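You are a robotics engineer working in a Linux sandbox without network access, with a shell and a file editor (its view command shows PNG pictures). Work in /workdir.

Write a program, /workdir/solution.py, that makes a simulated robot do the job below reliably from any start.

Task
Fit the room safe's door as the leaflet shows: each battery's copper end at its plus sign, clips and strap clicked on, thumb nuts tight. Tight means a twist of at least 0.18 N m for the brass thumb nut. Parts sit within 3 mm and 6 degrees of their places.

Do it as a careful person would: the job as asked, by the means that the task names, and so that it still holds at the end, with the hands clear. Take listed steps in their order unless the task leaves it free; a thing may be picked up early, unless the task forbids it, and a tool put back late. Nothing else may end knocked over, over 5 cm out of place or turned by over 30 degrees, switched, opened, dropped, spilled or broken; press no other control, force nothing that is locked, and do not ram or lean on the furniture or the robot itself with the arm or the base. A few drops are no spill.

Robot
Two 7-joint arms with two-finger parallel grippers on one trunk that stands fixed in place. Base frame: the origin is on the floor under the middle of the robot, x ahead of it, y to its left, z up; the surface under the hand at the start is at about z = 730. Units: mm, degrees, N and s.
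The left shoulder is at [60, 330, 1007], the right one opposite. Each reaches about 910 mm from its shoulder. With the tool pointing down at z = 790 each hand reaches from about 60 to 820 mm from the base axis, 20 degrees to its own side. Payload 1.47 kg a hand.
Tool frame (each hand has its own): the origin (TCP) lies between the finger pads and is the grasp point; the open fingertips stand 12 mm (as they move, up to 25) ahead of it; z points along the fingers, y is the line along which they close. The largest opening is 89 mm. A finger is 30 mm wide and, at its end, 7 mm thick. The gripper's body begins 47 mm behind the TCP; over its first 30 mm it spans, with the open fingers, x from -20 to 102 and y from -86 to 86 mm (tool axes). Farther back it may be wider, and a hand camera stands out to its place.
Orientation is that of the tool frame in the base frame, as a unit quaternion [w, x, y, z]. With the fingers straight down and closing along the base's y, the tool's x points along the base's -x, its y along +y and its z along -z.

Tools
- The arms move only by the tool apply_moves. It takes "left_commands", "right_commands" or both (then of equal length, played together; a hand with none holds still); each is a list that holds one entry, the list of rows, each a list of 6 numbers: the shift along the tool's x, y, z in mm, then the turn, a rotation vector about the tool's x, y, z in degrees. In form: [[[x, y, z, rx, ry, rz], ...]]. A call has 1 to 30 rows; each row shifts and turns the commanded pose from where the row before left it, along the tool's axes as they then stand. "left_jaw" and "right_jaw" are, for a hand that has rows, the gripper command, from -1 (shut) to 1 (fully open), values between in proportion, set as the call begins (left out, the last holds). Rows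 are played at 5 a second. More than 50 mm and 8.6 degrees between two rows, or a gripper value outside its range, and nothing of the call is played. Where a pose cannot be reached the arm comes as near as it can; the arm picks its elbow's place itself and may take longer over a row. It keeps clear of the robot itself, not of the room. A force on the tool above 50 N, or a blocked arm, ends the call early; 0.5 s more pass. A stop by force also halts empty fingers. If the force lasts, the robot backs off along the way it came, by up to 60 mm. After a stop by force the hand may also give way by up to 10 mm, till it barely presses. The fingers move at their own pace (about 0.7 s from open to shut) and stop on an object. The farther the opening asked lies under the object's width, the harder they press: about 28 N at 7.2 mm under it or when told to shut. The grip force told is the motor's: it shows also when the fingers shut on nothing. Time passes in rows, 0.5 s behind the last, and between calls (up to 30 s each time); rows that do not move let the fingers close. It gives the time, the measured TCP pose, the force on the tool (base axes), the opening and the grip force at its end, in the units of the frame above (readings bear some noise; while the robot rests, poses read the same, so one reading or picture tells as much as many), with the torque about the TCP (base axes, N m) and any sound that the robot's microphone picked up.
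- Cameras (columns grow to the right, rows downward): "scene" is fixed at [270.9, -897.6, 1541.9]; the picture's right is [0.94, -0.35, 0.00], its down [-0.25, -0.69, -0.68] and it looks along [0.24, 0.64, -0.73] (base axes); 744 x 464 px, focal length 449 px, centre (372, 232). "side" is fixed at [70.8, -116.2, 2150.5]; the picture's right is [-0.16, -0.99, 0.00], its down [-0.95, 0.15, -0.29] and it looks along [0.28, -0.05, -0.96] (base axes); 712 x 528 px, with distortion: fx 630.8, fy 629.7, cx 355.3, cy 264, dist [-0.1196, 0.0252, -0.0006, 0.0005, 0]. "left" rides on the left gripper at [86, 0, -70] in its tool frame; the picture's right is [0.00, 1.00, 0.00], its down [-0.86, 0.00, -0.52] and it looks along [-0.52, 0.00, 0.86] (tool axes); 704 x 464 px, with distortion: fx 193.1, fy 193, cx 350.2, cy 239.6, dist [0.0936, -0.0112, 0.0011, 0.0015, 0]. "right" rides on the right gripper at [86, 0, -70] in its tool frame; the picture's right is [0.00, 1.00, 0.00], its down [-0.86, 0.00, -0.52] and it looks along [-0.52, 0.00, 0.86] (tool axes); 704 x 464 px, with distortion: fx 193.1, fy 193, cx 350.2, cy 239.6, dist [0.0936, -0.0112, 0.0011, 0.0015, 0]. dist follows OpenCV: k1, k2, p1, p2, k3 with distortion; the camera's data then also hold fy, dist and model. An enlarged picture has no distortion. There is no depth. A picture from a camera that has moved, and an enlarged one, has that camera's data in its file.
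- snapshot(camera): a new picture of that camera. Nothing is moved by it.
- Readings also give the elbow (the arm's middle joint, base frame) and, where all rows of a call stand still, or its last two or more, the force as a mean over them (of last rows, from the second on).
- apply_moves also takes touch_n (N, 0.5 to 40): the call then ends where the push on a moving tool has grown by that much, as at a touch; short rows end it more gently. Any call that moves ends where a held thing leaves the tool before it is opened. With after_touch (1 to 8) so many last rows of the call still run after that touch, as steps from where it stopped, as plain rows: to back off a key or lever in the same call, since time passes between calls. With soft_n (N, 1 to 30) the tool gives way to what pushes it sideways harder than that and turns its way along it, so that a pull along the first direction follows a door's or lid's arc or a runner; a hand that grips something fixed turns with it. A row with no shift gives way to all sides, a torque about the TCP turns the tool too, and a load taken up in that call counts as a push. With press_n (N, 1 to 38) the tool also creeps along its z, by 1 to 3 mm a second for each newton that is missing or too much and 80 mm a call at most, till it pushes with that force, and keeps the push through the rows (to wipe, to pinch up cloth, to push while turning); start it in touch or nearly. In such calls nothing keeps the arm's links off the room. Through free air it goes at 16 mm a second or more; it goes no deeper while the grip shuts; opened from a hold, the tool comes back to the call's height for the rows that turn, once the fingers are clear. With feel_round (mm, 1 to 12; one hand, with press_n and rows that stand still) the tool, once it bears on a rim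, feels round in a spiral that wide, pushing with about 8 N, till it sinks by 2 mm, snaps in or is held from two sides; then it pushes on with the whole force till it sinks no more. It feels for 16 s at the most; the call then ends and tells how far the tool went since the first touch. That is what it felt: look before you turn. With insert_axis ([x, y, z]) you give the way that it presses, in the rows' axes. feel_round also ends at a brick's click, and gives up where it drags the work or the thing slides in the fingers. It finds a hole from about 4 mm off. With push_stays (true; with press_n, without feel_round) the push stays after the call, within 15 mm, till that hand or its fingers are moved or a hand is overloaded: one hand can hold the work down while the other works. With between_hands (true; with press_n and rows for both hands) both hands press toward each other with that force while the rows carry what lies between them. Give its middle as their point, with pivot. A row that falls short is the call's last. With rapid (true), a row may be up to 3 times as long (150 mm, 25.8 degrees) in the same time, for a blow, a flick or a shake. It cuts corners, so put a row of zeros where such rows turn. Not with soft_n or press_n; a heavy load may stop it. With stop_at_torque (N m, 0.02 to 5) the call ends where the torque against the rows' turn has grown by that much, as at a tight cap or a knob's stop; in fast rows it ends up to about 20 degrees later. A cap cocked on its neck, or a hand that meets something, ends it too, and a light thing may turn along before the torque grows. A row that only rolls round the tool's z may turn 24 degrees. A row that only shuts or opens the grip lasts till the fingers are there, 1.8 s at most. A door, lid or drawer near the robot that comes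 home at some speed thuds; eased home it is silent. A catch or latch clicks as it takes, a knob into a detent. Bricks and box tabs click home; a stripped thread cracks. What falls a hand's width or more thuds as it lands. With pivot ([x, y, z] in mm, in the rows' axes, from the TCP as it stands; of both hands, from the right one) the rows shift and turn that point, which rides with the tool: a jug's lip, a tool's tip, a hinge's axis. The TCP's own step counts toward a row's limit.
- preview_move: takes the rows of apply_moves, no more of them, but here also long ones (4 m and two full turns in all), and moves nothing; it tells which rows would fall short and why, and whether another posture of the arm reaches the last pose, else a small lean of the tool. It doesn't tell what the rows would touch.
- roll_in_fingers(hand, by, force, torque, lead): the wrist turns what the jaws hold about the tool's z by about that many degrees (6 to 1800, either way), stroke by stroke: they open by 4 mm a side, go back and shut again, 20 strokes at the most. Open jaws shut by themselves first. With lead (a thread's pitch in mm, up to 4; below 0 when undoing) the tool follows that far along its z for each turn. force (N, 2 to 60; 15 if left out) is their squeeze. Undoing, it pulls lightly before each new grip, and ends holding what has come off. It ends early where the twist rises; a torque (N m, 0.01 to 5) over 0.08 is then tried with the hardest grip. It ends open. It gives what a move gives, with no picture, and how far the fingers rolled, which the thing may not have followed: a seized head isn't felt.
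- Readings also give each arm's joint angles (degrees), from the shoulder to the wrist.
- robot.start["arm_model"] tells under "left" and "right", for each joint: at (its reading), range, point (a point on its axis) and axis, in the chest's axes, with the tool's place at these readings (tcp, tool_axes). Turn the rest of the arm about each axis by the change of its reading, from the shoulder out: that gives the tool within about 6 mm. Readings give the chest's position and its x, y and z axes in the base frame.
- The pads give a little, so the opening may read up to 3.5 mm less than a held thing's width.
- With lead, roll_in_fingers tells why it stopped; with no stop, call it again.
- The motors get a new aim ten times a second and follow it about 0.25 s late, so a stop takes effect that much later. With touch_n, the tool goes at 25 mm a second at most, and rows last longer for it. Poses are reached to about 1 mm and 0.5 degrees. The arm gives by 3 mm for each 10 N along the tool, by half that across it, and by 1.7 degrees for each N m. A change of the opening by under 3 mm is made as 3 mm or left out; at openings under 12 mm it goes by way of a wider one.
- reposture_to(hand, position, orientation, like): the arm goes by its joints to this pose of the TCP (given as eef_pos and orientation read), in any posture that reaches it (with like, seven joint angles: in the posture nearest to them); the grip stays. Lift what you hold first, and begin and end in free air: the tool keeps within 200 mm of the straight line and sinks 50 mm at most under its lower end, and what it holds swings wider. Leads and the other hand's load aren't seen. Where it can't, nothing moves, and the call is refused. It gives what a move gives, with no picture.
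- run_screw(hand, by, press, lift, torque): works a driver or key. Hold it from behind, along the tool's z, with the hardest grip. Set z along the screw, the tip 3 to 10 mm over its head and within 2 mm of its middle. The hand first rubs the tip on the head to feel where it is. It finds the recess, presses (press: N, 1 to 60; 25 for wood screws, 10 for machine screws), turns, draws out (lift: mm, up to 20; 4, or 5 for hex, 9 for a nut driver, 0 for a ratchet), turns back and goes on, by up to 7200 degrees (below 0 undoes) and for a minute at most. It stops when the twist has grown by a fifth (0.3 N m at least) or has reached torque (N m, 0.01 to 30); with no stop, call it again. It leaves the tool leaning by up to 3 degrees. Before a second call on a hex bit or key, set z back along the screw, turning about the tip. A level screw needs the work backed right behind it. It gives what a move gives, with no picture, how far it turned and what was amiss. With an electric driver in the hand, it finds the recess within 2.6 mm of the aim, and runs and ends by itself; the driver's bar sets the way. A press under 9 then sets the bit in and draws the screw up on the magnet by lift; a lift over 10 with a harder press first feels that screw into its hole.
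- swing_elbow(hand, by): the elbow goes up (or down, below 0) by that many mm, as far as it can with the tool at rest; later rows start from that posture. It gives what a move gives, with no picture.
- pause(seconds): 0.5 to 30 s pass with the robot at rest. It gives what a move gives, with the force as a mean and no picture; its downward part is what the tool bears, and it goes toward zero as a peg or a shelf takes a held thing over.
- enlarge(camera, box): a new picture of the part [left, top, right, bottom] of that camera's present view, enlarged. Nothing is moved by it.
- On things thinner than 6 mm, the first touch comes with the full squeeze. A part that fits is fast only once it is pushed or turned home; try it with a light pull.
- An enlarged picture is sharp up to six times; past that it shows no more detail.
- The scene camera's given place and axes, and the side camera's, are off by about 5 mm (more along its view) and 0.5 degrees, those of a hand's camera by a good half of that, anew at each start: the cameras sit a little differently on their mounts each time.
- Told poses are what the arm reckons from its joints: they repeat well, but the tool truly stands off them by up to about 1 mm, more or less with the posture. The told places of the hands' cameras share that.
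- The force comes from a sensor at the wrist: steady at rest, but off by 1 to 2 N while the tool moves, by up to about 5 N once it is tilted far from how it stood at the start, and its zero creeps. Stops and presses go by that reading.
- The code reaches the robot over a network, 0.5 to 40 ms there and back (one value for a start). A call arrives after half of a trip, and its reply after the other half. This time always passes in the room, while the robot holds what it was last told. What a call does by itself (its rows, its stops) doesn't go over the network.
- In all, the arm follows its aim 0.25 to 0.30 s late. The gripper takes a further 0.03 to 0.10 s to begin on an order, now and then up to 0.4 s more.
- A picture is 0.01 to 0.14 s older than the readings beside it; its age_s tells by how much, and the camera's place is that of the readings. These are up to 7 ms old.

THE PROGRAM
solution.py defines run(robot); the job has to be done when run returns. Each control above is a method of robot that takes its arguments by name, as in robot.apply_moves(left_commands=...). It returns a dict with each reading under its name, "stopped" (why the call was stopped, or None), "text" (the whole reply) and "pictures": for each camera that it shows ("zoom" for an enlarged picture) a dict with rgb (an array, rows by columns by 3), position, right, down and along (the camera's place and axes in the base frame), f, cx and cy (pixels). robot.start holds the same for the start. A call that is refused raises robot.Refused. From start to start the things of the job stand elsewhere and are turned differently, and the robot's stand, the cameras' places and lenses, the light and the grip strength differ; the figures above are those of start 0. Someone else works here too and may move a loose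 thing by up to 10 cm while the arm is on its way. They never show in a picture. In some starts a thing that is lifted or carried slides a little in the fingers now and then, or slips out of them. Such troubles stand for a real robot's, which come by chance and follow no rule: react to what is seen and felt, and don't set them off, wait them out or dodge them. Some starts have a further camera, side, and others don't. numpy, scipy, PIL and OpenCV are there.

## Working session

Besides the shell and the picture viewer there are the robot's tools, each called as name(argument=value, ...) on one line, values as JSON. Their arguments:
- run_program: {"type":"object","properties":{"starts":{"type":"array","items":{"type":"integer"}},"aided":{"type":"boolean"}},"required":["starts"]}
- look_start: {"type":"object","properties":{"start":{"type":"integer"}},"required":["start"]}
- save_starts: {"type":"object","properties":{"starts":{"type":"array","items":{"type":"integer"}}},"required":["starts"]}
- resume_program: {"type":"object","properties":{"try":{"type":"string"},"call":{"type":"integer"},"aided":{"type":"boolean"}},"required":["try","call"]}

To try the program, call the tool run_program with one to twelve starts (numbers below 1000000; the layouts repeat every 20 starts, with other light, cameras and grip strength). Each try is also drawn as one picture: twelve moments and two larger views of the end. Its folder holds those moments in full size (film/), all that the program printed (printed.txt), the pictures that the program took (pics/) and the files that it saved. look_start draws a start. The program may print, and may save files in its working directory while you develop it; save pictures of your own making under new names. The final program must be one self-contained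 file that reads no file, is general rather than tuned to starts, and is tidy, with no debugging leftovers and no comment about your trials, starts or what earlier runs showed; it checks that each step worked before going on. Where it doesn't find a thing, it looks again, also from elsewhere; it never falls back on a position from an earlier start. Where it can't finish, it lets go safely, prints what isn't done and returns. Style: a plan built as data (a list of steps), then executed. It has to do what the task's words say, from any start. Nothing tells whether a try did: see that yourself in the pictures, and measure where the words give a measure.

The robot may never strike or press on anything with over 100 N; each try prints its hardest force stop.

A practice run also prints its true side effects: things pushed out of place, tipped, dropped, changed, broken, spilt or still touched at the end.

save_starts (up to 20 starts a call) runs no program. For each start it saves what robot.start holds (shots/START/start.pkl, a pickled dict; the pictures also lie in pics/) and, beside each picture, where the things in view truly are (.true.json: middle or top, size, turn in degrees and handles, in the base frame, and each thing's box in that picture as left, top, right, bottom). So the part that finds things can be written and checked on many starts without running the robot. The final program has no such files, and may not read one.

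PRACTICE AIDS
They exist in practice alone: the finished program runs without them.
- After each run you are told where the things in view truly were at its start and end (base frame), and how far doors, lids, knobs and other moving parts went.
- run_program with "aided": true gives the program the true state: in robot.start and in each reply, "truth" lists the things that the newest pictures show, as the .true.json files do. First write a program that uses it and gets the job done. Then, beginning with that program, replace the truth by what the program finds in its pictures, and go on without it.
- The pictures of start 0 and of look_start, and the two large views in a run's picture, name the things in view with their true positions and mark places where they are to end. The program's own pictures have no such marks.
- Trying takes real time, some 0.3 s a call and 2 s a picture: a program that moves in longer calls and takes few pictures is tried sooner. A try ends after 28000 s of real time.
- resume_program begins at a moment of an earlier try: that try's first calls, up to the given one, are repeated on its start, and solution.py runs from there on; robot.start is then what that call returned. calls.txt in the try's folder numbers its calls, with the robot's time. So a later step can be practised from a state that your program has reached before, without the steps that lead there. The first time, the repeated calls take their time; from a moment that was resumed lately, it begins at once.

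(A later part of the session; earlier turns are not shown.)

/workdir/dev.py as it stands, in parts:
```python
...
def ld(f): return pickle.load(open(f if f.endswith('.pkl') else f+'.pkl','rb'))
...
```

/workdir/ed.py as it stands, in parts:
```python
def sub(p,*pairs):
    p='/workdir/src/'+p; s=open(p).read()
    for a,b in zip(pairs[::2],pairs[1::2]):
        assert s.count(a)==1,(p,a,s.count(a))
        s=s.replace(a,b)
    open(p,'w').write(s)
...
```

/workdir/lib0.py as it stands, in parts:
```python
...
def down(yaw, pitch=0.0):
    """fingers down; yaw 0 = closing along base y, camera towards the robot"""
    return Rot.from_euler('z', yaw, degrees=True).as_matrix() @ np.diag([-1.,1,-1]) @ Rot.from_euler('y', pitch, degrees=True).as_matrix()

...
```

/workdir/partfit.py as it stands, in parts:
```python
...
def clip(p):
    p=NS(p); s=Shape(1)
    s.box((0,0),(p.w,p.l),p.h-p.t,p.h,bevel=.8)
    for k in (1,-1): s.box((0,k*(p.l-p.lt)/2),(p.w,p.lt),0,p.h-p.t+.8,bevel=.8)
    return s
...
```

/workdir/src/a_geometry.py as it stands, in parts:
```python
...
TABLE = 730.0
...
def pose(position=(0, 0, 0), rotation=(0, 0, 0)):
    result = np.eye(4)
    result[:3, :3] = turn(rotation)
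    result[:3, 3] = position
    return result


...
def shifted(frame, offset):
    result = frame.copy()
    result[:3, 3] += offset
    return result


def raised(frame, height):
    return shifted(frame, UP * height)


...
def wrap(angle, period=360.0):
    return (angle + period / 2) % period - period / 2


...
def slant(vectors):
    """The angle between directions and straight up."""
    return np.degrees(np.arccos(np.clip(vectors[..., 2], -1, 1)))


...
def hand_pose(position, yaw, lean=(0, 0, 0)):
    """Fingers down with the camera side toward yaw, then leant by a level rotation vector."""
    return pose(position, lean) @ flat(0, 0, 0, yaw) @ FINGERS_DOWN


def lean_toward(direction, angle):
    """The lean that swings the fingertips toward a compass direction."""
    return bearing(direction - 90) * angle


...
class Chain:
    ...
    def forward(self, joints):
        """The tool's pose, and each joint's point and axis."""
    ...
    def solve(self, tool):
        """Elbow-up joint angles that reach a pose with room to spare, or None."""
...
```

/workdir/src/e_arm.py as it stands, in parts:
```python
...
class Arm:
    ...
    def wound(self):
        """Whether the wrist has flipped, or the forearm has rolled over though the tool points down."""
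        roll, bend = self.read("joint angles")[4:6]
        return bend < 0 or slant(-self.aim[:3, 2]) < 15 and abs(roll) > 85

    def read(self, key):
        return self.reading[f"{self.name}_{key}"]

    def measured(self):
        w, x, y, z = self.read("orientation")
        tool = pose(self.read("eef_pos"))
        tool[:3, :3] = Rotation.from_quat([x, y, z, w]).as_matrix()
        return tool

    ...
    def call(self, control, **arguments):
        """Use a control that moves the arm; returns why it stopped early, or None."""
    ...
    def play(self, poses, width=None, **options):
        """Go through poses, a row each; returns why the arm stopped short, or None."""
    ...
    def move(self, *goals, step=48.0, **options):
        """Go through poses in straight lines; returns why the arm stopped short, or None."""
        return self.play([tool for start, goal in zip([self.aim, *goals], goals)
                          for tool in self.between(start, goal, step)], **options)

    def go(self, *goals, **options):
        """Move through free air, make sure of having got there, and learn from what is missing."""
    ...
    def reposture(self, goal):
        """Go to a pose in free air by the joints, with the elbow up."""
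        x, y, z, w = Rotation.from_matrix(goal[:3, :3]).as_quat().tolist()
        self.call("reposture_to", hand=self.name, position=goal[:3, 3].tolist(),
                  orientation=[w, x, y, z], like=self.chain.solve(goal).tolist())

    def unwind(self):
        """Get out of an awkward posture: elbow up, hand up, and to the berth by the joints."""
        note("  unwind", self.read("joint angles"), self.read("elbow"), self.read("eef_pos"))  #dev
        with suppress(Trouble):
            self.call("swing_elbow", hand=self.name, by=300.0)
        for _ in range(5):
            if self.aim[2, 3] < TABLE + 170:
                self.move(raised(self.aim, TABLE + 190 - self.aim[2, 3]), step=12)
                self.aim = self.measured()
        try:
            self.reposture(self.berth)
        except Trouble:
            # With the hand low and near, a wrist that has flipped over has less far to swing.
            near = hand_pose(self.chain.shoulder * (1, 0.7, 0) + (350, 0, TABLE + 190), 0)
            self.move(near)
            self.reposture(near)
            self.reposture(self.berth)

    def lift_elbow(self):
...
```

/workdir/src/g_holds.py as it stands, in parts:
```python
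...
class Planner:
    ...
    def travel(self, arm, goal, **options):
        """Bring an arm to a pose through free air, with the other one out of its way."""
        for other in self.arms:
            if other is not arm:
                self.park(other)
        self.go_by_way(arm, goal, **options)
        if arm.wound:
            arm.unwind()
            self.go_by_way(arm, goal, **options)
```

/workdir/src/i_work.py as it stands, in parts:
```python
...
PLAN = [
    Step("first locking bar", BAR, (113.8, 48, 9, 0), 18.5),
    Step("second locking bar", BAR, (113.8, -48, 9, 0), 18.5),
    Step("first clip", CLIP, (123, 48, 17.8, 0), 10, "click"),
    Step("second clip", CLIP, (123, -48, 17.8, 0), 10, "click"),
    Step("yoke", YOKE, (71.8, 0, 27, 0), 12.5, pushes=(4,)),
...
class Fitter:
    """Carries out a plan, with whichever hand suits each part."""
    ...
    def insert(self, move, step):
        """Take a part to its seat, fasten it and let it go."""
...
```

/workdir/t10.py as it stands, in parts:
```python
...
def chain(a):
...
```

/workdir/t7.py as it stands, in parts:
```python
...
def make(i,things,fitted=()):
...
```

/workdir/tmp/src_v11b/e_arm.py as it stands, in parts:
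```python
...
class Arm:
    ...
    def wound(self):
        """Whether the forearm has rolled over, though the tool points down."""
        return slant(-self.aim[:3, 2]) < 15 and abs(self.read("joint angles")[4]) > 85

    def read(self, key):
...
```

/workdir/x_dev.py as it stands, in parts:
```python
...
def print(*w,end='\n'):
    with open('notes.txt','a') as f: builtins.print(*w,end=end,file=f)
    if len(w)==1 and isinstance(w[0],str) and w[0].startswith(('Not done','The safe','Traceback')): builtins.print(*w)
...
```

View /workdir/runs/033_start91/film.png

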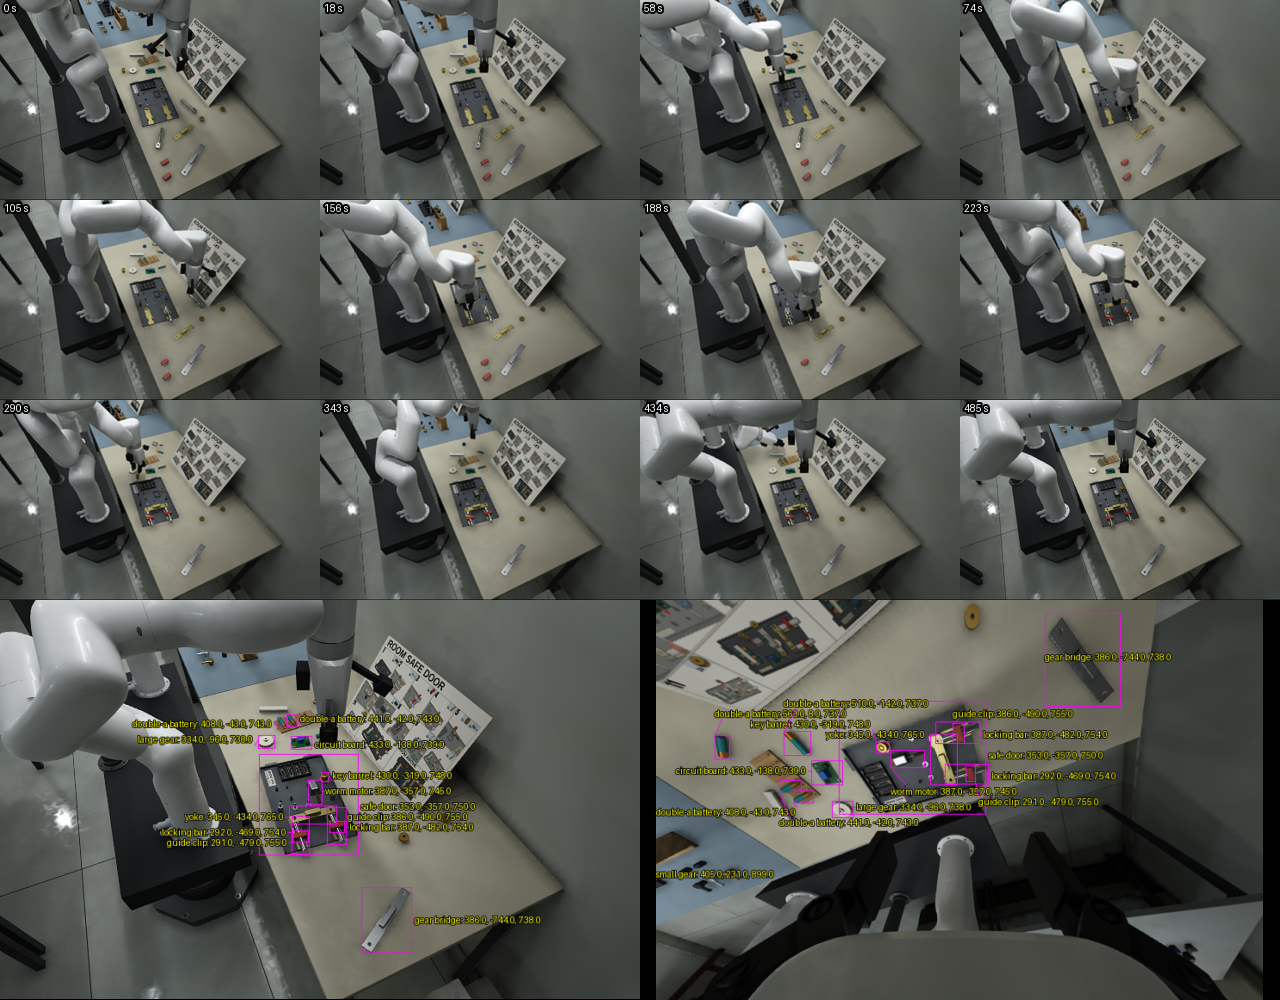

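```bash
cd /workdir && grep -r --include=notes.txt -n "\-36\.5" runs | cut -c1-260; grep -r --include=notes.txt -n "unwind\|missed" runs | grep -v 033_start91 | cut -c1-220 | head -40; cat x_flip.py; python - <<'E'
import pickle
s=pickle.load(open('shots/11/start.pkl','rb'))
print(s['arm_model']['left']['range'])
E
```

```text
runs/029_start11/notes.txt:284:  grip 25.2 14 24.0 28.0 [-1.0, -0.6, 0.1] [37.5, 48.7, -20.4, 117.3, 106.9, -36.5, -25.5] [-0.21 -0.29 -0.06] [ 537.51 -418.11  759.66]
runs/023_start0/notes.txt:43:  unwind [-69.1, 37.6, 88.6, 101.8, 141.7, -79.7, -153.0] [173.0, -479.0, 1238.1] [437.4, -398.0, 990.7]
runs/029_start62/notes.txt:425:  unwind [31.3, 24.2, -28.3, 105.5, -165.8, -53.7, 176.5] [212.1, -267.2, 1254.8] [457.1, -261.4, 866.6]
runs/029_start11/notes.txt:183:  missed [  3.4  -10.37  23.88] [-2.76 14.05 14.97] time: 427.2 | left_eef_pos: [359.6, 480.2, 1087.1] | left_orientation: [0.0, 0.976, 0.216, 0.001] | left_contact_force: [-0.1, 0.2, 1.0] 
runs/029_start11/notes.txt:184:  missed [  2.4  -10.27  21.18] [-3.11 12.54 13.46] time: 428.0 | left_eef_pos: [359.5, 480.1, 1087.1] | left_orientation: [0.0, 0.976, 0.216, 0.001] | left_contact_force: [-0.2, 0.3, 1.0] 
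runs/029_start11/notes.txt:185:  unwind [-172.5, -8.3, 169.8, 118.3, 176.2, -41.2, -166.4] [154.0, -327.0, 1289.1] [452.3, -365.5, 891.7]
runs/029_start11/notes.txt:290:  missed [-18.41 -24.54 -21.62] [13.31  1.48 19.62] time: 832.1 | left_eef_pos: [360.0, 479.2, 1086.8] | left_orientation: [0.0, 0.976, 0.216, -0.001] | left_contact_force: [0.0, 0.1, 0.6] 
runs/029_start11/notes.txt:291:  missed [-18.36 -24.4  -21.54] [13.31  1.48 19.62] time: 832.8 | left_eef_pos: [360.2, 479.2, 1086.8] | left_orientation: [0.0, 0.976, 0.216, -0.002] | left_contact_force: [0.0, 0.1, 0.5] 
runs/029_start11/notes.txt:292:  unwind [-38.1, 76.3, 36.0, 36.7, 169.5, -95.4, -130.3] [310.9, -488.1, 1034.9] [510.7, -486.5, 820.5]
runs/029_start11/notes.txt:296:  missed [-54.74 -20.73 -20.34] [-4.29 16.19 -7.42] time: 843.5 | left_eef_pos: [360.2, 479.0, 1086.8] | left_orientation: [0.0, 0.977, 0.215, -0.001] | left_contact_force: [-0.2, 0.2, 0.5]
runs/029_start11/notes.txt:297:  missed [-54.67 -20.37 -20.14] [-4.33 16.09 -7.41] time: 844.3 | left_eef_pos: [360.3, 479.0, 1086.8] | left_orientation: [0.0, 0.977, 0.215, -0.002] | left_contact_force: [-0.1, 0.2, 0.5]
runs/029_start11/notes.txt:298:  unwind [-44.9, 27.6, 17.2, 80.3, 175.0, -94.6, -170.9] [199.0, -446.0, 1243.1] [368.9, -530.3, 1016.3]
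runs/029_start11/notes.txt:301:  missed [-56.95 -22.21 -22.17] [-4.21 16.1  -7.84] time: 849.4 | left_eef_pos: [360.2, 479.1, 1086.8] | left_orientation: [0.0, 0.977, 0.215, -0.001] | left_contact_force: [0.1, -0.1, 0.4]
runs/029_start11/notes.txt:302:  missed [-56.22 -21.08 -21.22] [-4.04 16.09 -7.35] time: 850.2 | left_eef_pos: [360.2, 479.1, 1086.8] | left_orientation: [0.0, 0.977, 0.215, -0.002] | left_contact_force: [0.1, -0.2, 0.4]
runs/029_start11/notes.txt:303:  unwind [-44.9, 27.4, 17.1, 80.3, 175.4, -94.7, -170.9] [197.9, -446.1, 1244.2] [369.0, -529.4, 1018.1]
runs/031_start11/notes.txt:3:  unwind [151.6, -60.1, -142.2, 58.2, 148.0, -94.8, -175.3] [317.1, -432.0, 1117.1] [496.3, -451.1, 872.1]
runs/031_start11/notes.txt:7:  unwind [135.5, -63.8, -109.6, 76.8, 127.8, -94.6, -175.4] [288.0, -484.1, 1121.1] [488.7, -432.3, 878.8]
runs/031_start11/notes.txt:11:  unwind [160.1, -61.6, -162.4, 52.5, 174.8, -94.9, -128.2] [330.0, -410.8, 1102.0] [499.1, -399.6, 860.9]
runs/031_start11/notes.txt:15:  unwind [121.4, -79.2, -79.7, 98.9, 107.4, -94.6, -175.2] [253.0, -546.9, 1071.0] [494.3, -401.6, 886.5]
runs/031_start11/notes.txt:19:  unwind [146.1, -38.5, -121.5, 94.3, 144.8, -67.6, -147.0] [253.9, -406.8, 1219.0] [499.8, -300.1, 900.0]
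runs/032_start11/notes.txt:3:  unwind [-28.0, 59.7, 36.9, 58.3, 148.7, -94.5, -175.6] [316.8, -431.0, 1119.2] [496.9, -450.6, 873.0]
runs/032_start11/notes.txt:7:  unwind [-44.3, 63.5, 70.2, 77.0, 127.8, -94.6, -175.3] [288.0, -483.1, 1122.1] [488.2, -432.2, 879.1]
runs/032_start11/notes.txt:11:  unwind [-19.8, 61.9, 17.4, 52.2, 175.1, -95.0, -127.7] [331.1, -411.0, 1100.8] [499.3, -399.3, 860.1]
runs/032_start11/notes.txt:15:  unwind [-58.4, 79.2, 100.4, 98.4, 107.5, -94.8, -175.3] [253.9, -546.9, 1071.0] [495.8, -402.0, 887.8]
runs/032_start11/notes.txt:19:  unwind [-27.4, 33.8, 46.8, 93.5, 153.0, -64.6, -153.4] [249.0, -385.1, 1229.9] [500.2, -300.5, 898.7]
runs/023_start1/notes.txt:92:  unwind [-62.4, 46.9, 64.7, 65.9, 138.7, -89.5, -156.8] [207.8, -510.9, 1191.0] [467.7, -593.7, 1000.2]
runs/024_start7/notes.txt:41:  [p44]  missed [-9.73 -3.64 -6.43] [0.16 0.32 9.82] time: 348.8 | left_eef_pos: [360.3, 479.3, 1086.7] | left_orientation: [-0.001, 0.976, 0.216, -0.001] | left_contact_force: [-0.6, -0.3, 0
runs/024_start7/notes.txt:42:  missed [-9.53 -4.14 -5.93] [-0.08  0.24  9.17] time: 349.6 | left_eef_pos: [360.2, 479.4, 1086.7] | left_orientation: [-0.001, 0.976, 0.216, -0.001] | left_contact_force: [-0.5, -0.3, 0.5] 
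runs/024_start7/notes.txt:43:  unwind [175.3, -81.2, -88.9, 85.2, -81.4, 91.6, -0.1] [353.0, -302.1, 1053.0] [496.1, 99.1, 828.2]
runs/024_start7/notes.txt:93:  missed [ 15.11 -11.82   5.1 ] [ -3.96  82.38 -30.23] time: 730.2 | left_eef_pos: [342.9, -45.3, 822.1] | left_orientation: [-0.237, -0.567, 0.769, -0.176] | left_contact_force: [-0.3, 0.1, 
runs/024_start7/notes.txt:94:  missed [ 14.79 -10.48   5.48] [ -3.92  82.47 -29.75] time: 731.1 | left_eef_pos: [342.3, -44.0, 822.1] | left_orientation: [-0.238, -0.564, 0.771, -0.175] | left_contact_force: [-0.2, 0.2, 
runs/024_start7/notes.txt:95:  unwind [175.7, -40.6, -130.6, 107.9, -174.2, -32.1, 101.9] [279.0, 307.0, 1207.0] [342.3, -44.0, 822.1]
runs/024_start6/notes.txt:81:  missed [1.58 0.76 1.7 ] [2.24 2.18 0.07] time: 518.8 | left_eef_pos: [359.0, 480.3, 1087.4] | left_orientation: [-0.002, 0.976, 0.216, 0.001] | left_contact_force: [-1.0, 0.2, 0.1] | left_w
runs/023_start3/notes.txt:46:  unwind [19.4, 38.2, 47.0, 73.0, 152.8, -79.9, -175.3] [245.0, -224.0, 1215.0] [393.7, 7.7, 976.7]
def run(robot):
    f=Fitter(robot,PLAN)
    for arm in f.arms:
        arm.go(raised(arm.aim, max(0.0, arm.berth[2, 3] - arm.aim[2, 3])))
        arm.reposture(arm.berth)
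    a=f.arms[1]; sh=a.chain.shoulder
    def st(t): print(t,a.read('joint angles'),a.read('eef_pos'),round(float(slant(-a.measured()[:3,2]))),a.reading['time'])
    rp=a.reposture
    def rep(goal):
        try: rp(goal); st('  ok')
        except Trouble: st('  refused'); raise
    a.reposture=rep
    for yaw,lean,d,p in ((0,35,180,(510,-486,860)),(40,35,200,(510,-486,860)),(-60,30,150,(500,-400,860)),(120,20,180,(550,-450,860)),(0,0,0,(500,-300,900))):
        q=np.array([470.,-380,900])
        a.move(hand_pose(q,0)); a.move(hand_pose(q+(60,0,0),0,lean_toward(0,75)))
        a.move(hand_pose(q+(60,0,0),0,lean_toward(-35,65)),hand_pose(q+(30,0,0),0,lean_toward(-70,45)))
        a.move(hand_pose(q,0)); a.aim=a.measured()
        with suppress(Trouble): a.call('swing_elbow',hand='right',by=300.0)
        x,y,z,w=Rotation.from_matrix(a.aim[:3,:3]).as_quat().tolist()
        with suppress(Trouble): a.call('reposture_to',hand='right',position=a.aim[:3,3].tolist(),orientation=[w,x,y,z],like=[-20,20,15,100,165,-60,-165])
        st('flipped')
        a.move(hand_pose(p,yaw,lean_toward(d,lean))); a.aim=a.measured(); st('leant')
        try: a.unwind()
        except Trouble as t: print('STUCK',t); a.move(hand_pose(q,0)); st('again'); a.unwind()
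[[-175.0, 175.0], [-116.0, 118.0], [-175.0, 175.0], [-3.0, 181.0], [-175.0, 175.0], [-95.0, 178.0], [-175.0, 175.0]]
```

```bash
cd /workdir && grep -n "left_joint" runs/033_start91/replies.txt | tail -42 | cut -c1-120; grep -n -B3 -A12 "swing_elbow" runs/033_start91/replies.txt | tail -60 | cut -c1-260
```

```text
3223:left_joint angles: [93.7, 13.9, -36.8, 143.6, 78.7, -37.6, -27.8]
3245:left_joint angles: [-1.8, 11.9, 20.4, 110.9, 175.1, -58.1, -159.2]
3268:left_joint angles: [-1.7, 12.0, 20.3, 110.9, 175.1, -58.2, -159.2]
3291:left_joint angles: [43.7, 37.1, 14.1, 145.0, 56.7, -62.6, -4.5]
3313:left_joint angles: [43.7, 37.1, 14.1, 144.9, 56.7, -62.6, -4.5]
3335:left_joint angles: [44.3, 10.4, 17.2, 144.7, 79.7, -49.0, -31.7]
3357:left_joint angles: [-1.7, 11.9, 20.1, 111.0, 175.2, -57.6, -159.7]
3380:left_joint angles: [-1.7, 11.9, 20.1, 111.1, 175.2, -57.6, -159.7]
3403:left_joint angles: [44.2, 36.8, 13.5, 145.3, 56.7, -62.3, -4.4]
3425:left_joint angles: [44.2, 36.9, 13.6, 145.3, 56.7, -62.3, -4.4]
3447:left_joint angles: [44.9, 10.3, 16.5, 145.0, 79.6, -48.8, -31.6]
3469:left_joint angles: [-2.4, 12.1, 21.2, 111.0, 174.8, -58.0, -158.6]
3492:left_joint angles: [-2.5, 12.1, 21.2, 111.0, 174.8, -58.1, -158.6]
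3515:left_joint angles: [42.7, 36.8, 14.9, 145.3, 56.3, -62.6, -4.7]
3537:left_joint angles: [42.7, 36.7, 14.9, 145.3, 56.4, -62.6, -4.8]
3559:left_joint angles: [43.4, 10.1, 18.2, 145.2, 79.5, -48.7, -31.5]
3581:left_joint angles: [-1.6, 11.7, 20.1, 111.2, 175.3, -57.5, -159.1]
3604:left_joint angles: [-1.6, 11.8, 20.1, 111.2, 175.2, -57.6, -159.0]
3627:left_joint angles: [43.9, 36.6, 13.6, 145.6, 56.1, -62.2, -4.1]
3649:left_joint angles: [43.9, 36.6, 13.7, 145.5, 56.3, -62.1, -4.2]
3671:left_joint angles: [44.8, 10.2, 16.7, 145.3, 79.3, -48.6, -31.3]
3693:left_joint angles: [-1.0, 11.8, 19.7, 110.9, 175.2, -57.9, -159.1]
3716:left_joint angles: [-1.1, 11.9, 19.7, 111.0, 175.2, -57.9, -159.2]
3739:left_joint angles: [43.7, 36.8, 13.9, 145.2, 56.6, -62.3, -4.4]
3761:left_joint angles: [43.6, 36.8, 14.0, 145.2, 56.6, -62.3, -4.4]
3783:left_joint angles: [44.4, 10.4, 17.0, 145.0, 79.6, -48.9, -31.3]
3805:left_joint angles: [-3.0, 11.7, 21.7, 111.2, 175.0, -57.6, -159.3]
3828:left_joint angles: [-3.1, 11.9, 21.6, 111.0, 175.1, -57.7, -159.3]
3851:left_joint angles: [43.5, 37.1, 14.2, 144.8, 57.2, -62.3, -4.7]
3873:left_joint angles: [43.5, 37.1, 14.2, 144.8, 57.2, -62.3, -4.7]
3895:left_joint angles: [44.2, 10.6, 17.4, 144.4, 80.6, -49.0, -32.2]
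3917:left_joint angles: [-1.4, 12.1, 20.0, 110.8, 175.1, -57.9, -159.6]
3940:left_joint angles: [-1.4, 12.0, 20.0, 110.9, 175.1, -57.9, -159.5]
3963:left_joint angles: [44.2, 36.9, 13.7, 144.9, 57.2, -62.0, -4.7]
3985:left_joint angles: [44.1, 36.8, 13.7, 145.0, 57.0, -62.0, -4.6]
4007:left_joint angles: [44.8, 10.3, 16.7, 144.9, 80.0, -48.8, -31.8]
4029:left_joint angles: [-2.3, 11.9, 21.0, 111.1, 175.0, -57.7, -159.2]
4052:left_joint angles: [-2.3, 12.0, 21.0, 111.1, 174.9, -57.6, -159.1]
4075:left_joint angles: [43.5, 36.8, 14.2, 145.2, 56.7, -62.4, -4.2]
4097:left_joint angles: [43.5, 36.8, 14.2, 145.2, 56.7, -62.4, -4.2]
4119:left_joint angles: [44.3, 10.6, 17.3, 144.7, 79.7, -49.0, -31.1]
4141:left_joint angles: [-0.9, 12.0, 19.7, 110.8, 174.9, -58.2, -159.1]
3757-left_contact_force: [-0.8, 1.1, -0.2]
3758-left_wrist_torque: [-0.11, -0.09, -0.13]
3759-left_width: 23.7
3760-left_grip_force: 22.1
3761-left_joint angles: [43.6, 36.8, 14.0, 145.2, 56.6, -62.3, -4.4]
3762-left_elbow: [208.1, 171.9, 1211.1]
3763-left hand out of reach, approached as far as the arm can: row 1
3764-right_eef_pos: [360.5, -480.3, 1086.5]
3765-right_orientation: [-0.001, 0.977, -0.215, -0.001]
--
3862-chest position: [-0.0, -0.1, 1007.0]
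3863-chest axes: [[1.0, 0.0, 0.0], [0.0, 1.0, 0.0], [0.0, 0.0, 1.0]]
3864-
3865:swing_elbow {'hand': 'left', 'by': 300.0}
3866-time: 461.9
3867-left_eef_pos: [453.3, 89.2, 788.8]
3868-left_orientation: [0.0, 0.888, -0.003, 0.46]
3869-left_contact_force: [-0.7, 0.9, 0.1]
3870-left_wrist_torque: [-0.09, -0.04, -0.09]
3871-left_width: 23.2
3872-left_grip_force: 16.9
3873-left_joint angles: [43.5, 37.1, 14.2, 144.8, 57.2, -62.3, -4.7]
3874-left_elbow: [208.9, 171.0, 1210.0]
3875-left hand out of reach, approached as far as the arm can: row 1
3876-right_eef_pos: [360.5, -480.3, 1086.5]
3877-right_orientation: [-0.001, 0.977, -0.215, -0.001]
--
3974-chest position: [-0.0, -0.1, 1007.0]
3975-chest axes: [[1.0, 0.0, 0.0], [0.0, 1.0, 0.0], [0.0, 0.0, 1.0]]
3976-
3977:swing_elbow {'hand': 'left', 'by': 300.0}
3978-time: 471.0
3979-left_eef_pos: [452.8, 88.0, 790.0]
3980-left_orientation: [0.0, 0.888, -0.005, 0.459]
3981-left_contact_force: [-0.8, 0.9, -0.2]
3982-left_wrist_torque: [-0.1, -0.09, -0.1]
3983-left_width: 23.2
3984-left_grip_force: 17.1
3985-left_joint angles: [44.1, 36.8, 13.7, 145.0, 57.0, -62.0, -4.6]
3986-left_elbow: [207.1, 171.1, 1210.9]
3987-left hand out of reach, approached as far as the arm can: row 1
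3988-right_eef_pos: [360.5, -480.4, 1086.6]
3989-right_orientation: [-0.001, 0.977, -0.215, -0.001]
--
4086-chest position: [-0.0, -0.1, 1007.0]
4087-chest axes: [[1.0, 0.0, 0.0], [0.0, 1.0, 0.0], [0.0, 0.0, 1.0]]
4088-
4089:swing_elbow {'hand': 'left', 'by': 300.0}
4090-time: 479.9
4091-left_eef_pos: [452.8, 88.3, 790.6]
4092-left_orientation: [0.004, 0.888, -0.002, 0.46]
4093-left_contact_force: [-0.7, 0.8, -0.1]
4094-left_wrist_torque: [-0.09, -0.06, -0.09]
4095-left_width: 23.2
4096-left_grip_force: 16.6
4097-left_joint angles: [43.5, 36.8, 14.2, 145.2, 56.7, -62.4, -4.2]
4098-left_elbow: [208.0, 171.9, 1211.1]
4099-left hand out of reach, approached as far as the arm can: row 1
4100-right_eef_pos: [360.6, -480.2, 1086.6]
4101-right_orientation: [-0.001, 0.977, -0.215, -0.001]
```

```bash
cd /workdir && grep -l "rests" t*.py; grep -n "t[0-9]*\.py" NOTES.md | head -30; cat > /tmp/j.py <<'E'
import sys; sys.path.insert(0,'.')
from t7 import *
Bs=ld('tmp/benches.pkl'); f=make(11,Bs[11]); a=f.arms[0]
T=pose((452.8,88.0,790.0)); T[:3,:3]=Rotation.from_quat([0.888,-0.005,0.459,0]).as_matrix()
print(a.chain.solve(T), a.chain.solve(raised(T,30)))
E
OMP_NUM_THREADS=1 python /tmp/j.py; grep -h -r --include=notes.txt "  grip" runs | python -c "
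import sys,re
r=[]
for l in sys.stdin:
    b=re.findall(r'\[([^\]]*)\]',l)
    for x in b:
        v=x.split(',')
        if len(v)==7: r.append([float(t) for t in v])
import numpy as np
r=np.array(r); print(len(r)); i=np.argsort(-abs(r[:,4]))[:15]; print(r[i])
"
```

```text
t10.py
t11.py
t29.py
t32.py
t33.py
t34.py
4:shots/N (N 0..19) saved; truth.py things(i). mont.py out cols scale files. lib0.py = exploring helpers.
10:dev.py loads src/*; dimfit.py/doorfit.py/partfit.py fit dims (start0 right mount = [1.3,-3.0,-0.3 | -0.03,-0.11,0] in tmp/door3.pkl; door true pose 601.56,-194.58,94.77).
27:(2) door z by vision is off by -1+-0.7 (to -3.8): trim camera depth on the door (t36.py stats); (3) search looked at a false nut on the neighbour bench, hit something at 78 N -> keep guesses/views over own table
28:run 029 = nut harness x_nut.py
[  42.45   13.08    0.    145.45 -122.73   40.56  157.52] [  41.71    7.19    0.    146.78 -118.78   37.97  151.54]
518
[[-147.6  -42.1  136.5  121.2  149.2   30.5 -129.2]
 [ -11.7   11.4   10.7  153.  -143.8   37.2  165.3]
 [  84.9   18.2  -53.6  151.8 -128.    27.8  174.8]
 [  31.4    9.9   24.4  156.  -121.7   43.8  160.7]
 [  37.5   48.7  -20.4  117.3  106.9  -36.5  -25.5]
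 [-120.   -51.1  149.8   94.4  102.    53.  -122.8]
 [  43.4    1.    -5.8  160.8  -97.1   46.4  -23.3]
 [ 160.3  -63.3 -141.2  127.9  -96.4  -25.7   -0.7]
 [ 119.1  -36.2 -149.1  126.3   93.6   38.  -157.9]
 [  99.2   26.5  -46.7  134.6   90.2   37.7 -122.5]
 [  86.3   51.2    3.3  125.2   89.9  -62.7   -4.4]
 [ -26.4    2.7   25.7  155.1  -85.7   22.9    3.3]
 [ 154.8  -39.3 -128.9  137.9   83.2   29.9 -161. ]
 [  82.9   37.   -16.   112.6  -78.4   36.2  135.6]
 [-134.7  -61.   151.1   77.6   77.2   94.3 -142.2]]
```

```bash
cd /workdir && cat > /tmp/e1.py <<'E'
from ed import sub
sub('e_arm.py', '''        """Whether the wrist has flipped, or the forearm has rolled over though the tool points down."""
        roll, bend = self.read("joint angles")[4:6]
        return bend < 0 or slant(-self.aim[:3, 2]) < 15 and abs(roll) > 85
''', '''        """Whether the forearm has rolled over, though the tool points down."""
        return slant(-self.aim[:3, 2]) < 15 and abs(self.read("joint angles")[4]) > 85
''',
'''            # With the hand low and near, a wrist that has flipped over has less far to swing.
            near = hand_pose(self.chain.shoulder * (1, 0.7, 0) + (350, 0, TABLE + 190), 0)
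            self.move(near)
            self.reposture(near)
            self.reposture(self.berth)
''', '''            self.roll_forearm_back()
            self.reposture(self.berth)

    def roll_forearm_back(self):
        """Up at the berth, circle the tool round the forearm's line, and then bend it down again."""
        rise = self.berth[:3, 3] - self.aim[:3, 3]
        self.move(raised(self.aim, rise[2]), shifted(self.aim, rise), step=36)
        self.aim, joints = self.measured(), np.array(self.read("joint angles"))
        roll, bend, twist = joints[4:]
        cone, twisted = math.copysign(25, bend), np.clip(wrap(roll + twist), -150, 150)
        wrists = [joints[4:], (roll, cone, twist), (0, cone, twisted), (0, 60, 0)]
        start = self.aim @ inverse(self.chain.forward(joints)[0])
        self.play([start @ self.chain.forward(np.r_[joints[:4], wrist])[0]
                   for first, last in zip(wrists, wrists[1:]) for wrist in np.linspace(first, last, 60)])
        self.aim = self.measured()
''')
sub('g_holds.py', '''        if arm.wound:
            arm.unwind()
''', '''        if arm.wound:
            with suppress(Trouble):
                arm.unwind()
''')
E
python -c "import sys; sys.path.insert(0,'.'); exec(open('/tmp/e1.py').read())"
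cat > x_flip.py <<'E'
def run(robot):
    f=Fitter(robot,PLAN)
    for arm in f.arms:
        arm.go(raised(arm.aim, max(0.0, arm.berth[2, 3] - arm.aim[2, 3])))
        arm.reposture(arm.berth)
    for a,s in ((f.arms[1],1),(f.arms[0],-1)):
      def st(t): print(t,a.read('joint angles'),a.read('eef_pos'),round(float(slant(-a.measured()[:3,2]))),a.reading['time'],a.reading['stopped'])
      for yaw,lean,d,p,like in ((0,35,180,(510,-486,920),[-20,20,15,100,165,-60,-165]),(100,0,200,(510,-400,920),[-20,20,15,100,-165,-60,165]),(-60,30,90,(450,-300,920),[-20,20,15,100,165,-60,165]),(0,0,0,(400,-300,920),[-20,20,15,100,-165,-60,-165]))[:4 if s>0 else 2]:
        q=np.array([470.,-380*s,950])
        a.move(hand_pose(q,0)); a.aim=a.measured()
        x,y,z,w=Rotation.from_matrix(a.aim[:3,:3]).as_quat().tolist()
        try: a.call('reposture_to',hand=a.name,position=a.aim[:3,3].tolist(),orientation=[w,x,y,z],like=like)
        except Trouble: print('refused')
        if a.read('joint angles')[5]>0:
            a.move(hand_pose(q+(60,0,0),0,lean_toward(0,75)))
            a.move(hand_pose(q+(60,0,0),0,lean_toward(-35*s,65)),hand_pose(q+(30,0,0),0,lean_toward(-70*s,45)))
            a.move(hand_pose(q,0)); a.aim=a.measured()
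        st('flipped')
        a.move(hand_pose(np.array(p)*(1,s,1),yaw*s,lean_toward(d*s,lean))); a.aim=a.measured(); st('leant')
        with suppress(Trouble): a.call('swing_elbow',hand=a.name,by=300.0)
        st('swung')
        try: a.roll_forearm_back(); st('rolled'); a.reposture(a.berth); st('berth')
        except Trouble as t: print('STUCK',t)
E
python build.py x_dev.py x_flip.py; cat runs/033_start91/calls.txt | sed -n '180,215p' | cut -c1-140
```

```text
180 322.3 s apply_moves
181 324.2 s apply_moves
182 325.1 s apply_moves
183 326.5 s apply_moves
184 326.5 s enlarge
185 330.3 s apply_moves
186 331.5 s swing_elbow
187 331.5 s enlarge
188 333.3 s apply_moves
189 335.1 s apply_moves
190 336.0 s apply_moves
191 336.0 s enlarge
192 337.4 s apply_moves
193 338.4 s apply_moves
194 339.5 s apply_moves
195 340.7 s apply_moves
196 340.7 s enlarge
197 342.9 s apply_moves
198 342.9 s enlarge
199 352.7 s apply_moves
200 352.7 s enlarge
201 355.0 s apply_moves
202 355.0 s enlarge
203 357.2 s apply_moves
204 357.2 s enlarge
205 388.7 s apply_moves
206 392.2 s apply_moves
207 395.9 s apply_moves
208 397.3 s apply_moves
209 397.3 s enlarge
210 398.3 s apply_moves
211 400.0 s apply_moves
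212 401.7 s apply_moves
213 401.7 s enlarge
214 406.8 s apply_moves
215 407.9 s swing_elbow
```

run_program(starts=[11])

```text
start 11: the program ran to its end; ended at 286 s after 75 calls; force stops 3, the hardest at 60 N; side effects: none; picture: runs/034_start11/film.png
truly, at the start (base frame, mm): safe door middle [353.0, -356.0, 750.0], turned -97.0 degrees; locking bar middle [294.0, -593.0, 745.0], turned 54.0 degrees; locking bar middle [509.0, -481.0, 745.0], turned 105.0 degrees; yoke middle [414.0, -607.0, 738.0], turned 104.0 degrees; large gear middle [334.0, -96.0, 738.0], turned 1.0 degrees; small gear middle [493.0, 111.0, 738.0], turned -82.0 degrees; worm motor middle [582.0, 88.0, 740.0], turned -43.0 degrees; circuit board middle [433.0, -138.0, 739.0], turned 167.0 degrees; key barrel middle [278.0, -80.0, 743.0], turned 131.0 degrees; double-a battery middle [408.0, -43.0, 743.0], turned -87.0 degrees; double-a battery middle [441.0, -42.0, 743.0], turned -87.0 degrees; double-a battery middle [563.0, 8.0, 737.0], turned 127.0 degrees; double-a battery middle [511.0, -141.0, 737.0], turned -2.0 degrees; gear bridge middle [387.0, -744.0, 738.0], turned 119.0 degrees; guide clip middle [247.0, -765.0, 737.0], turned -78.0 degrees; guide clip middle [265.0, -706.0, 737.0], turned 97.0 degrees
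truly, at the end (base frame, mm): safe door middle [353.0, -356.0, 750.0], turned -97.0 degrees; locking bar middle [294.0, -593.0, 745.0], turned 54.0 degrees; locking bar middle [509.0, -481.0, 745.0], turned 105.0 degrees; yoke middle [414.0, -607.0, 738.0], turned 104.0 degrees; large gear middle [334.0, -96.0, 738.0], turned 1.0 degrees; small gear middle [493.0, 111.0, 738.0], turned -82.0 degrees; worm motor middle [582.0, 88.0, 740.0], turned -43.0 degrees; circuit board middle [433.0, -138.0, 739.0], turned 167.0 degrees; key barrel middle [278.0, -80.0, 743.0], turned 131.0 degrees; double-a battery middle [408.0, -43.0, 743.0], turned -87.0 degrees; double-a battery middle [441.0, -42.0, 743.0], turned -87.0 degrees; double-a battery middle [563.0, 8.0, 737.0], turned 127.0 degrees; double-a battery middle [511.0, -141.0, 737.0], turned -2.0 degrees; gear bridge middle [387.0, -744.0, 738.0], turned 119.0 degrees; guide clip middle [247.0, -765.0, 737.0], turned -78.0 degrees; guide clip middle [265.0, -706.0, 737.0], turned 97.0 degrees
```

```bash
cd /workdir && cat runs/034_start11/notes.txt | cut -c1-250; grep -n -i "stopped\|force on" runs/034_start11/replies.txt | cut -c1-250
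```

```text
flipped [-36.0, 22.5, 38.8, 95.7, 165.3, -66.8, -173.8] [471.1, -379.0, 950.6] 0 14.5 None
leant [-29.6, 50.5, 37.9, 62.9, 152.6, -94.8, -175.3] [492.2, -439.8, 933.2] 19 15.8 None
swung [-29.6, 50.4, 37.9, 63.0, 152.6, -94.7, -175.3] [492.1, -439.7, 933.4] 19 16.7 None
rolled [-39.0, 51.0, 55.6, 71.9, 131.3, -44.5, -159.8] [702.4, -424.4, 902.7] 33 28.1 stopped in row 18 (right hand): the force on the tool passed its limit at 60 N (the readings are from after the stop); the commanded pose is now the measured one
STUCK reposture_to was refused (it found no way there; nothing moved)
flipped [5.0, 19.9, -15.9, 95.1, -174.1, -66.1, 167.3] [470.5, -380.7, 949.1] 0 38.8 None
leant [11.4, 31.3, -30.6, 86.3, -163.5, -66.7, 58.1] [509.9, -400.1, 920.7] 0 41.8 None
swung [11.4, 31.3, -30.5, 86.3, -163.6, -66.7, 58.1] [509.9, -400.1, 921.0] 0 42.6 None
rolled [44.2, 6.5, -76.2, 95.2, 1.8, 60.3, -1.1] [559.4, -617.7, 1136.1] 23 85.0 None
berth [-25.8, -27.7, -0.6, 123.4, -0.3, 84.1, -1.2] [360.1, -480.1, 1087.1] 0 87.2 None
flipped [-32.3, 21.6, 33.9, 95.9, 167.0, -66.5, -175.1] [469.4, -379.4, 949.3] 0 97.3 None
leant [-64.8, 41.3, 72.7, 104.8, 169.6, -59.7, -112.5] [449.7, -299.3, 920.3] 30 100.1 None
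swung [-64.2, 40.2, 71.2, 104.7, 171.1, -59.6, -114.1] [450.2, -300.4, 920.5] 30 101.0 None
rolled [-84.7, 20.5, 64.5, 86.2, 33.0, 66.5, -18.8] [636.5, -500.3, 1180.2] 53 143.6 None
berth [-25.7, -27.7, -0.7, 123.5, -0.2, 84.1, -1.2] [359.7, -479.8, 1087.1] 0 145.8 None
flipped [-33.0, 21.9, 34.8, 95.6, 166.5, -66.8, -174.8] [469.6, -380.3, 950.3] 0 156.0 None
leant [-45.8, 12.3, 58.0, 116.8, 167.4, -57.3, -161.3] [399.5, -300.0, 918.9] 0 157.2 None
swung [-45.8, 12.4, 58.0, 116.7, 167.5, -57.4, -161.6] [399.5, -299.7, 919.1] 0 158.0 None
rolled [-34.4, 51.3, 129.3, 22.1, 104.5, -67.1, -176.2] [680.1, -395.2, 1344.8] 79 195.2 None
berth [-25.7, -27.6, -0.8, 123.3, -0.2, 84.2, -1.3] [360.0, -480.7, 1086.6] 0 199.6 None
flipped [-35.6, 22.2, 38.2, 96.2, 164.9, -66.9, -173.2] [468.4, 381.1, 949.6] 0 207.2 None
leant [-29.3, 50.5, 37.8, 62.8, 152.5, -94.8, -175.2] [492.4, 439.3, 932.9] 19 208.3 None
swung [-29.3, 50.4, 37.7, 63.0, 152.5, -94.7, -175.1] [492.4, 439.1, 933.0] 19 209.2 None
rolled [-37.4, 49.7, 50.3, 72.7, 122.2, -24.2, -152.7] [780.5, 446.0, 929.4] 52 226.0 stopped in row 12 (left hand): the force on the tool passed its limit at 51 N (the readings are from after the stop); the commanded pose is now the measured one
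berth [-37.3, 40.9, 45.3, 79.1, 116.9, -17.3, -146.1] [782.2, 462.5, 981.7] 58 227.5 stopped (left hand): the force on the tool passed its limit at 50 N (the readings are from after the stop); the commanded pose is now the measured one
flipped [5.7, 19.2, -16.7, 96.0, -173.8, -65.1, 167.2] [470.2, 380.5, 948.6] 0 237.8 None
leant [10.2, 31.7, -29.3, 85.7, -163.7, -67.1, 58.4] [510.7, 400.3, 920.0] 0 240.7 None
swung [10.2, 31.6, -29.3, 85.7, -163.7, -67.1, 58.5] [510.5, 400.1, 919.9] 0 241.6 None
rolled [43.9, 5.7, -75.5, 95.5, 0.8, 60.2, -0.4] [558.3, 618.1, 1135.5] 23 283.8 None
berth [-25.6, -28.0, -0.7, 123.7, -0.4, 84.0, -1.2] [359.5, 479.5, 1087.2] 0 286.0 None
242:stopped in row 18 (right hand): the force on the tool passed its limit at 60 N (the readings are from after the stop); the commanded pose is now the measured one
1389:stopped in row 12 (left hand): the force on the tool passed its limit at 51 N (the readings are from after the stop); the commanded pose is now the measured one
1412:stopped (left hand): the force on the tool passed its limit at 50 N (the readings are from after the stop); the commanded pose is now the measured one
```

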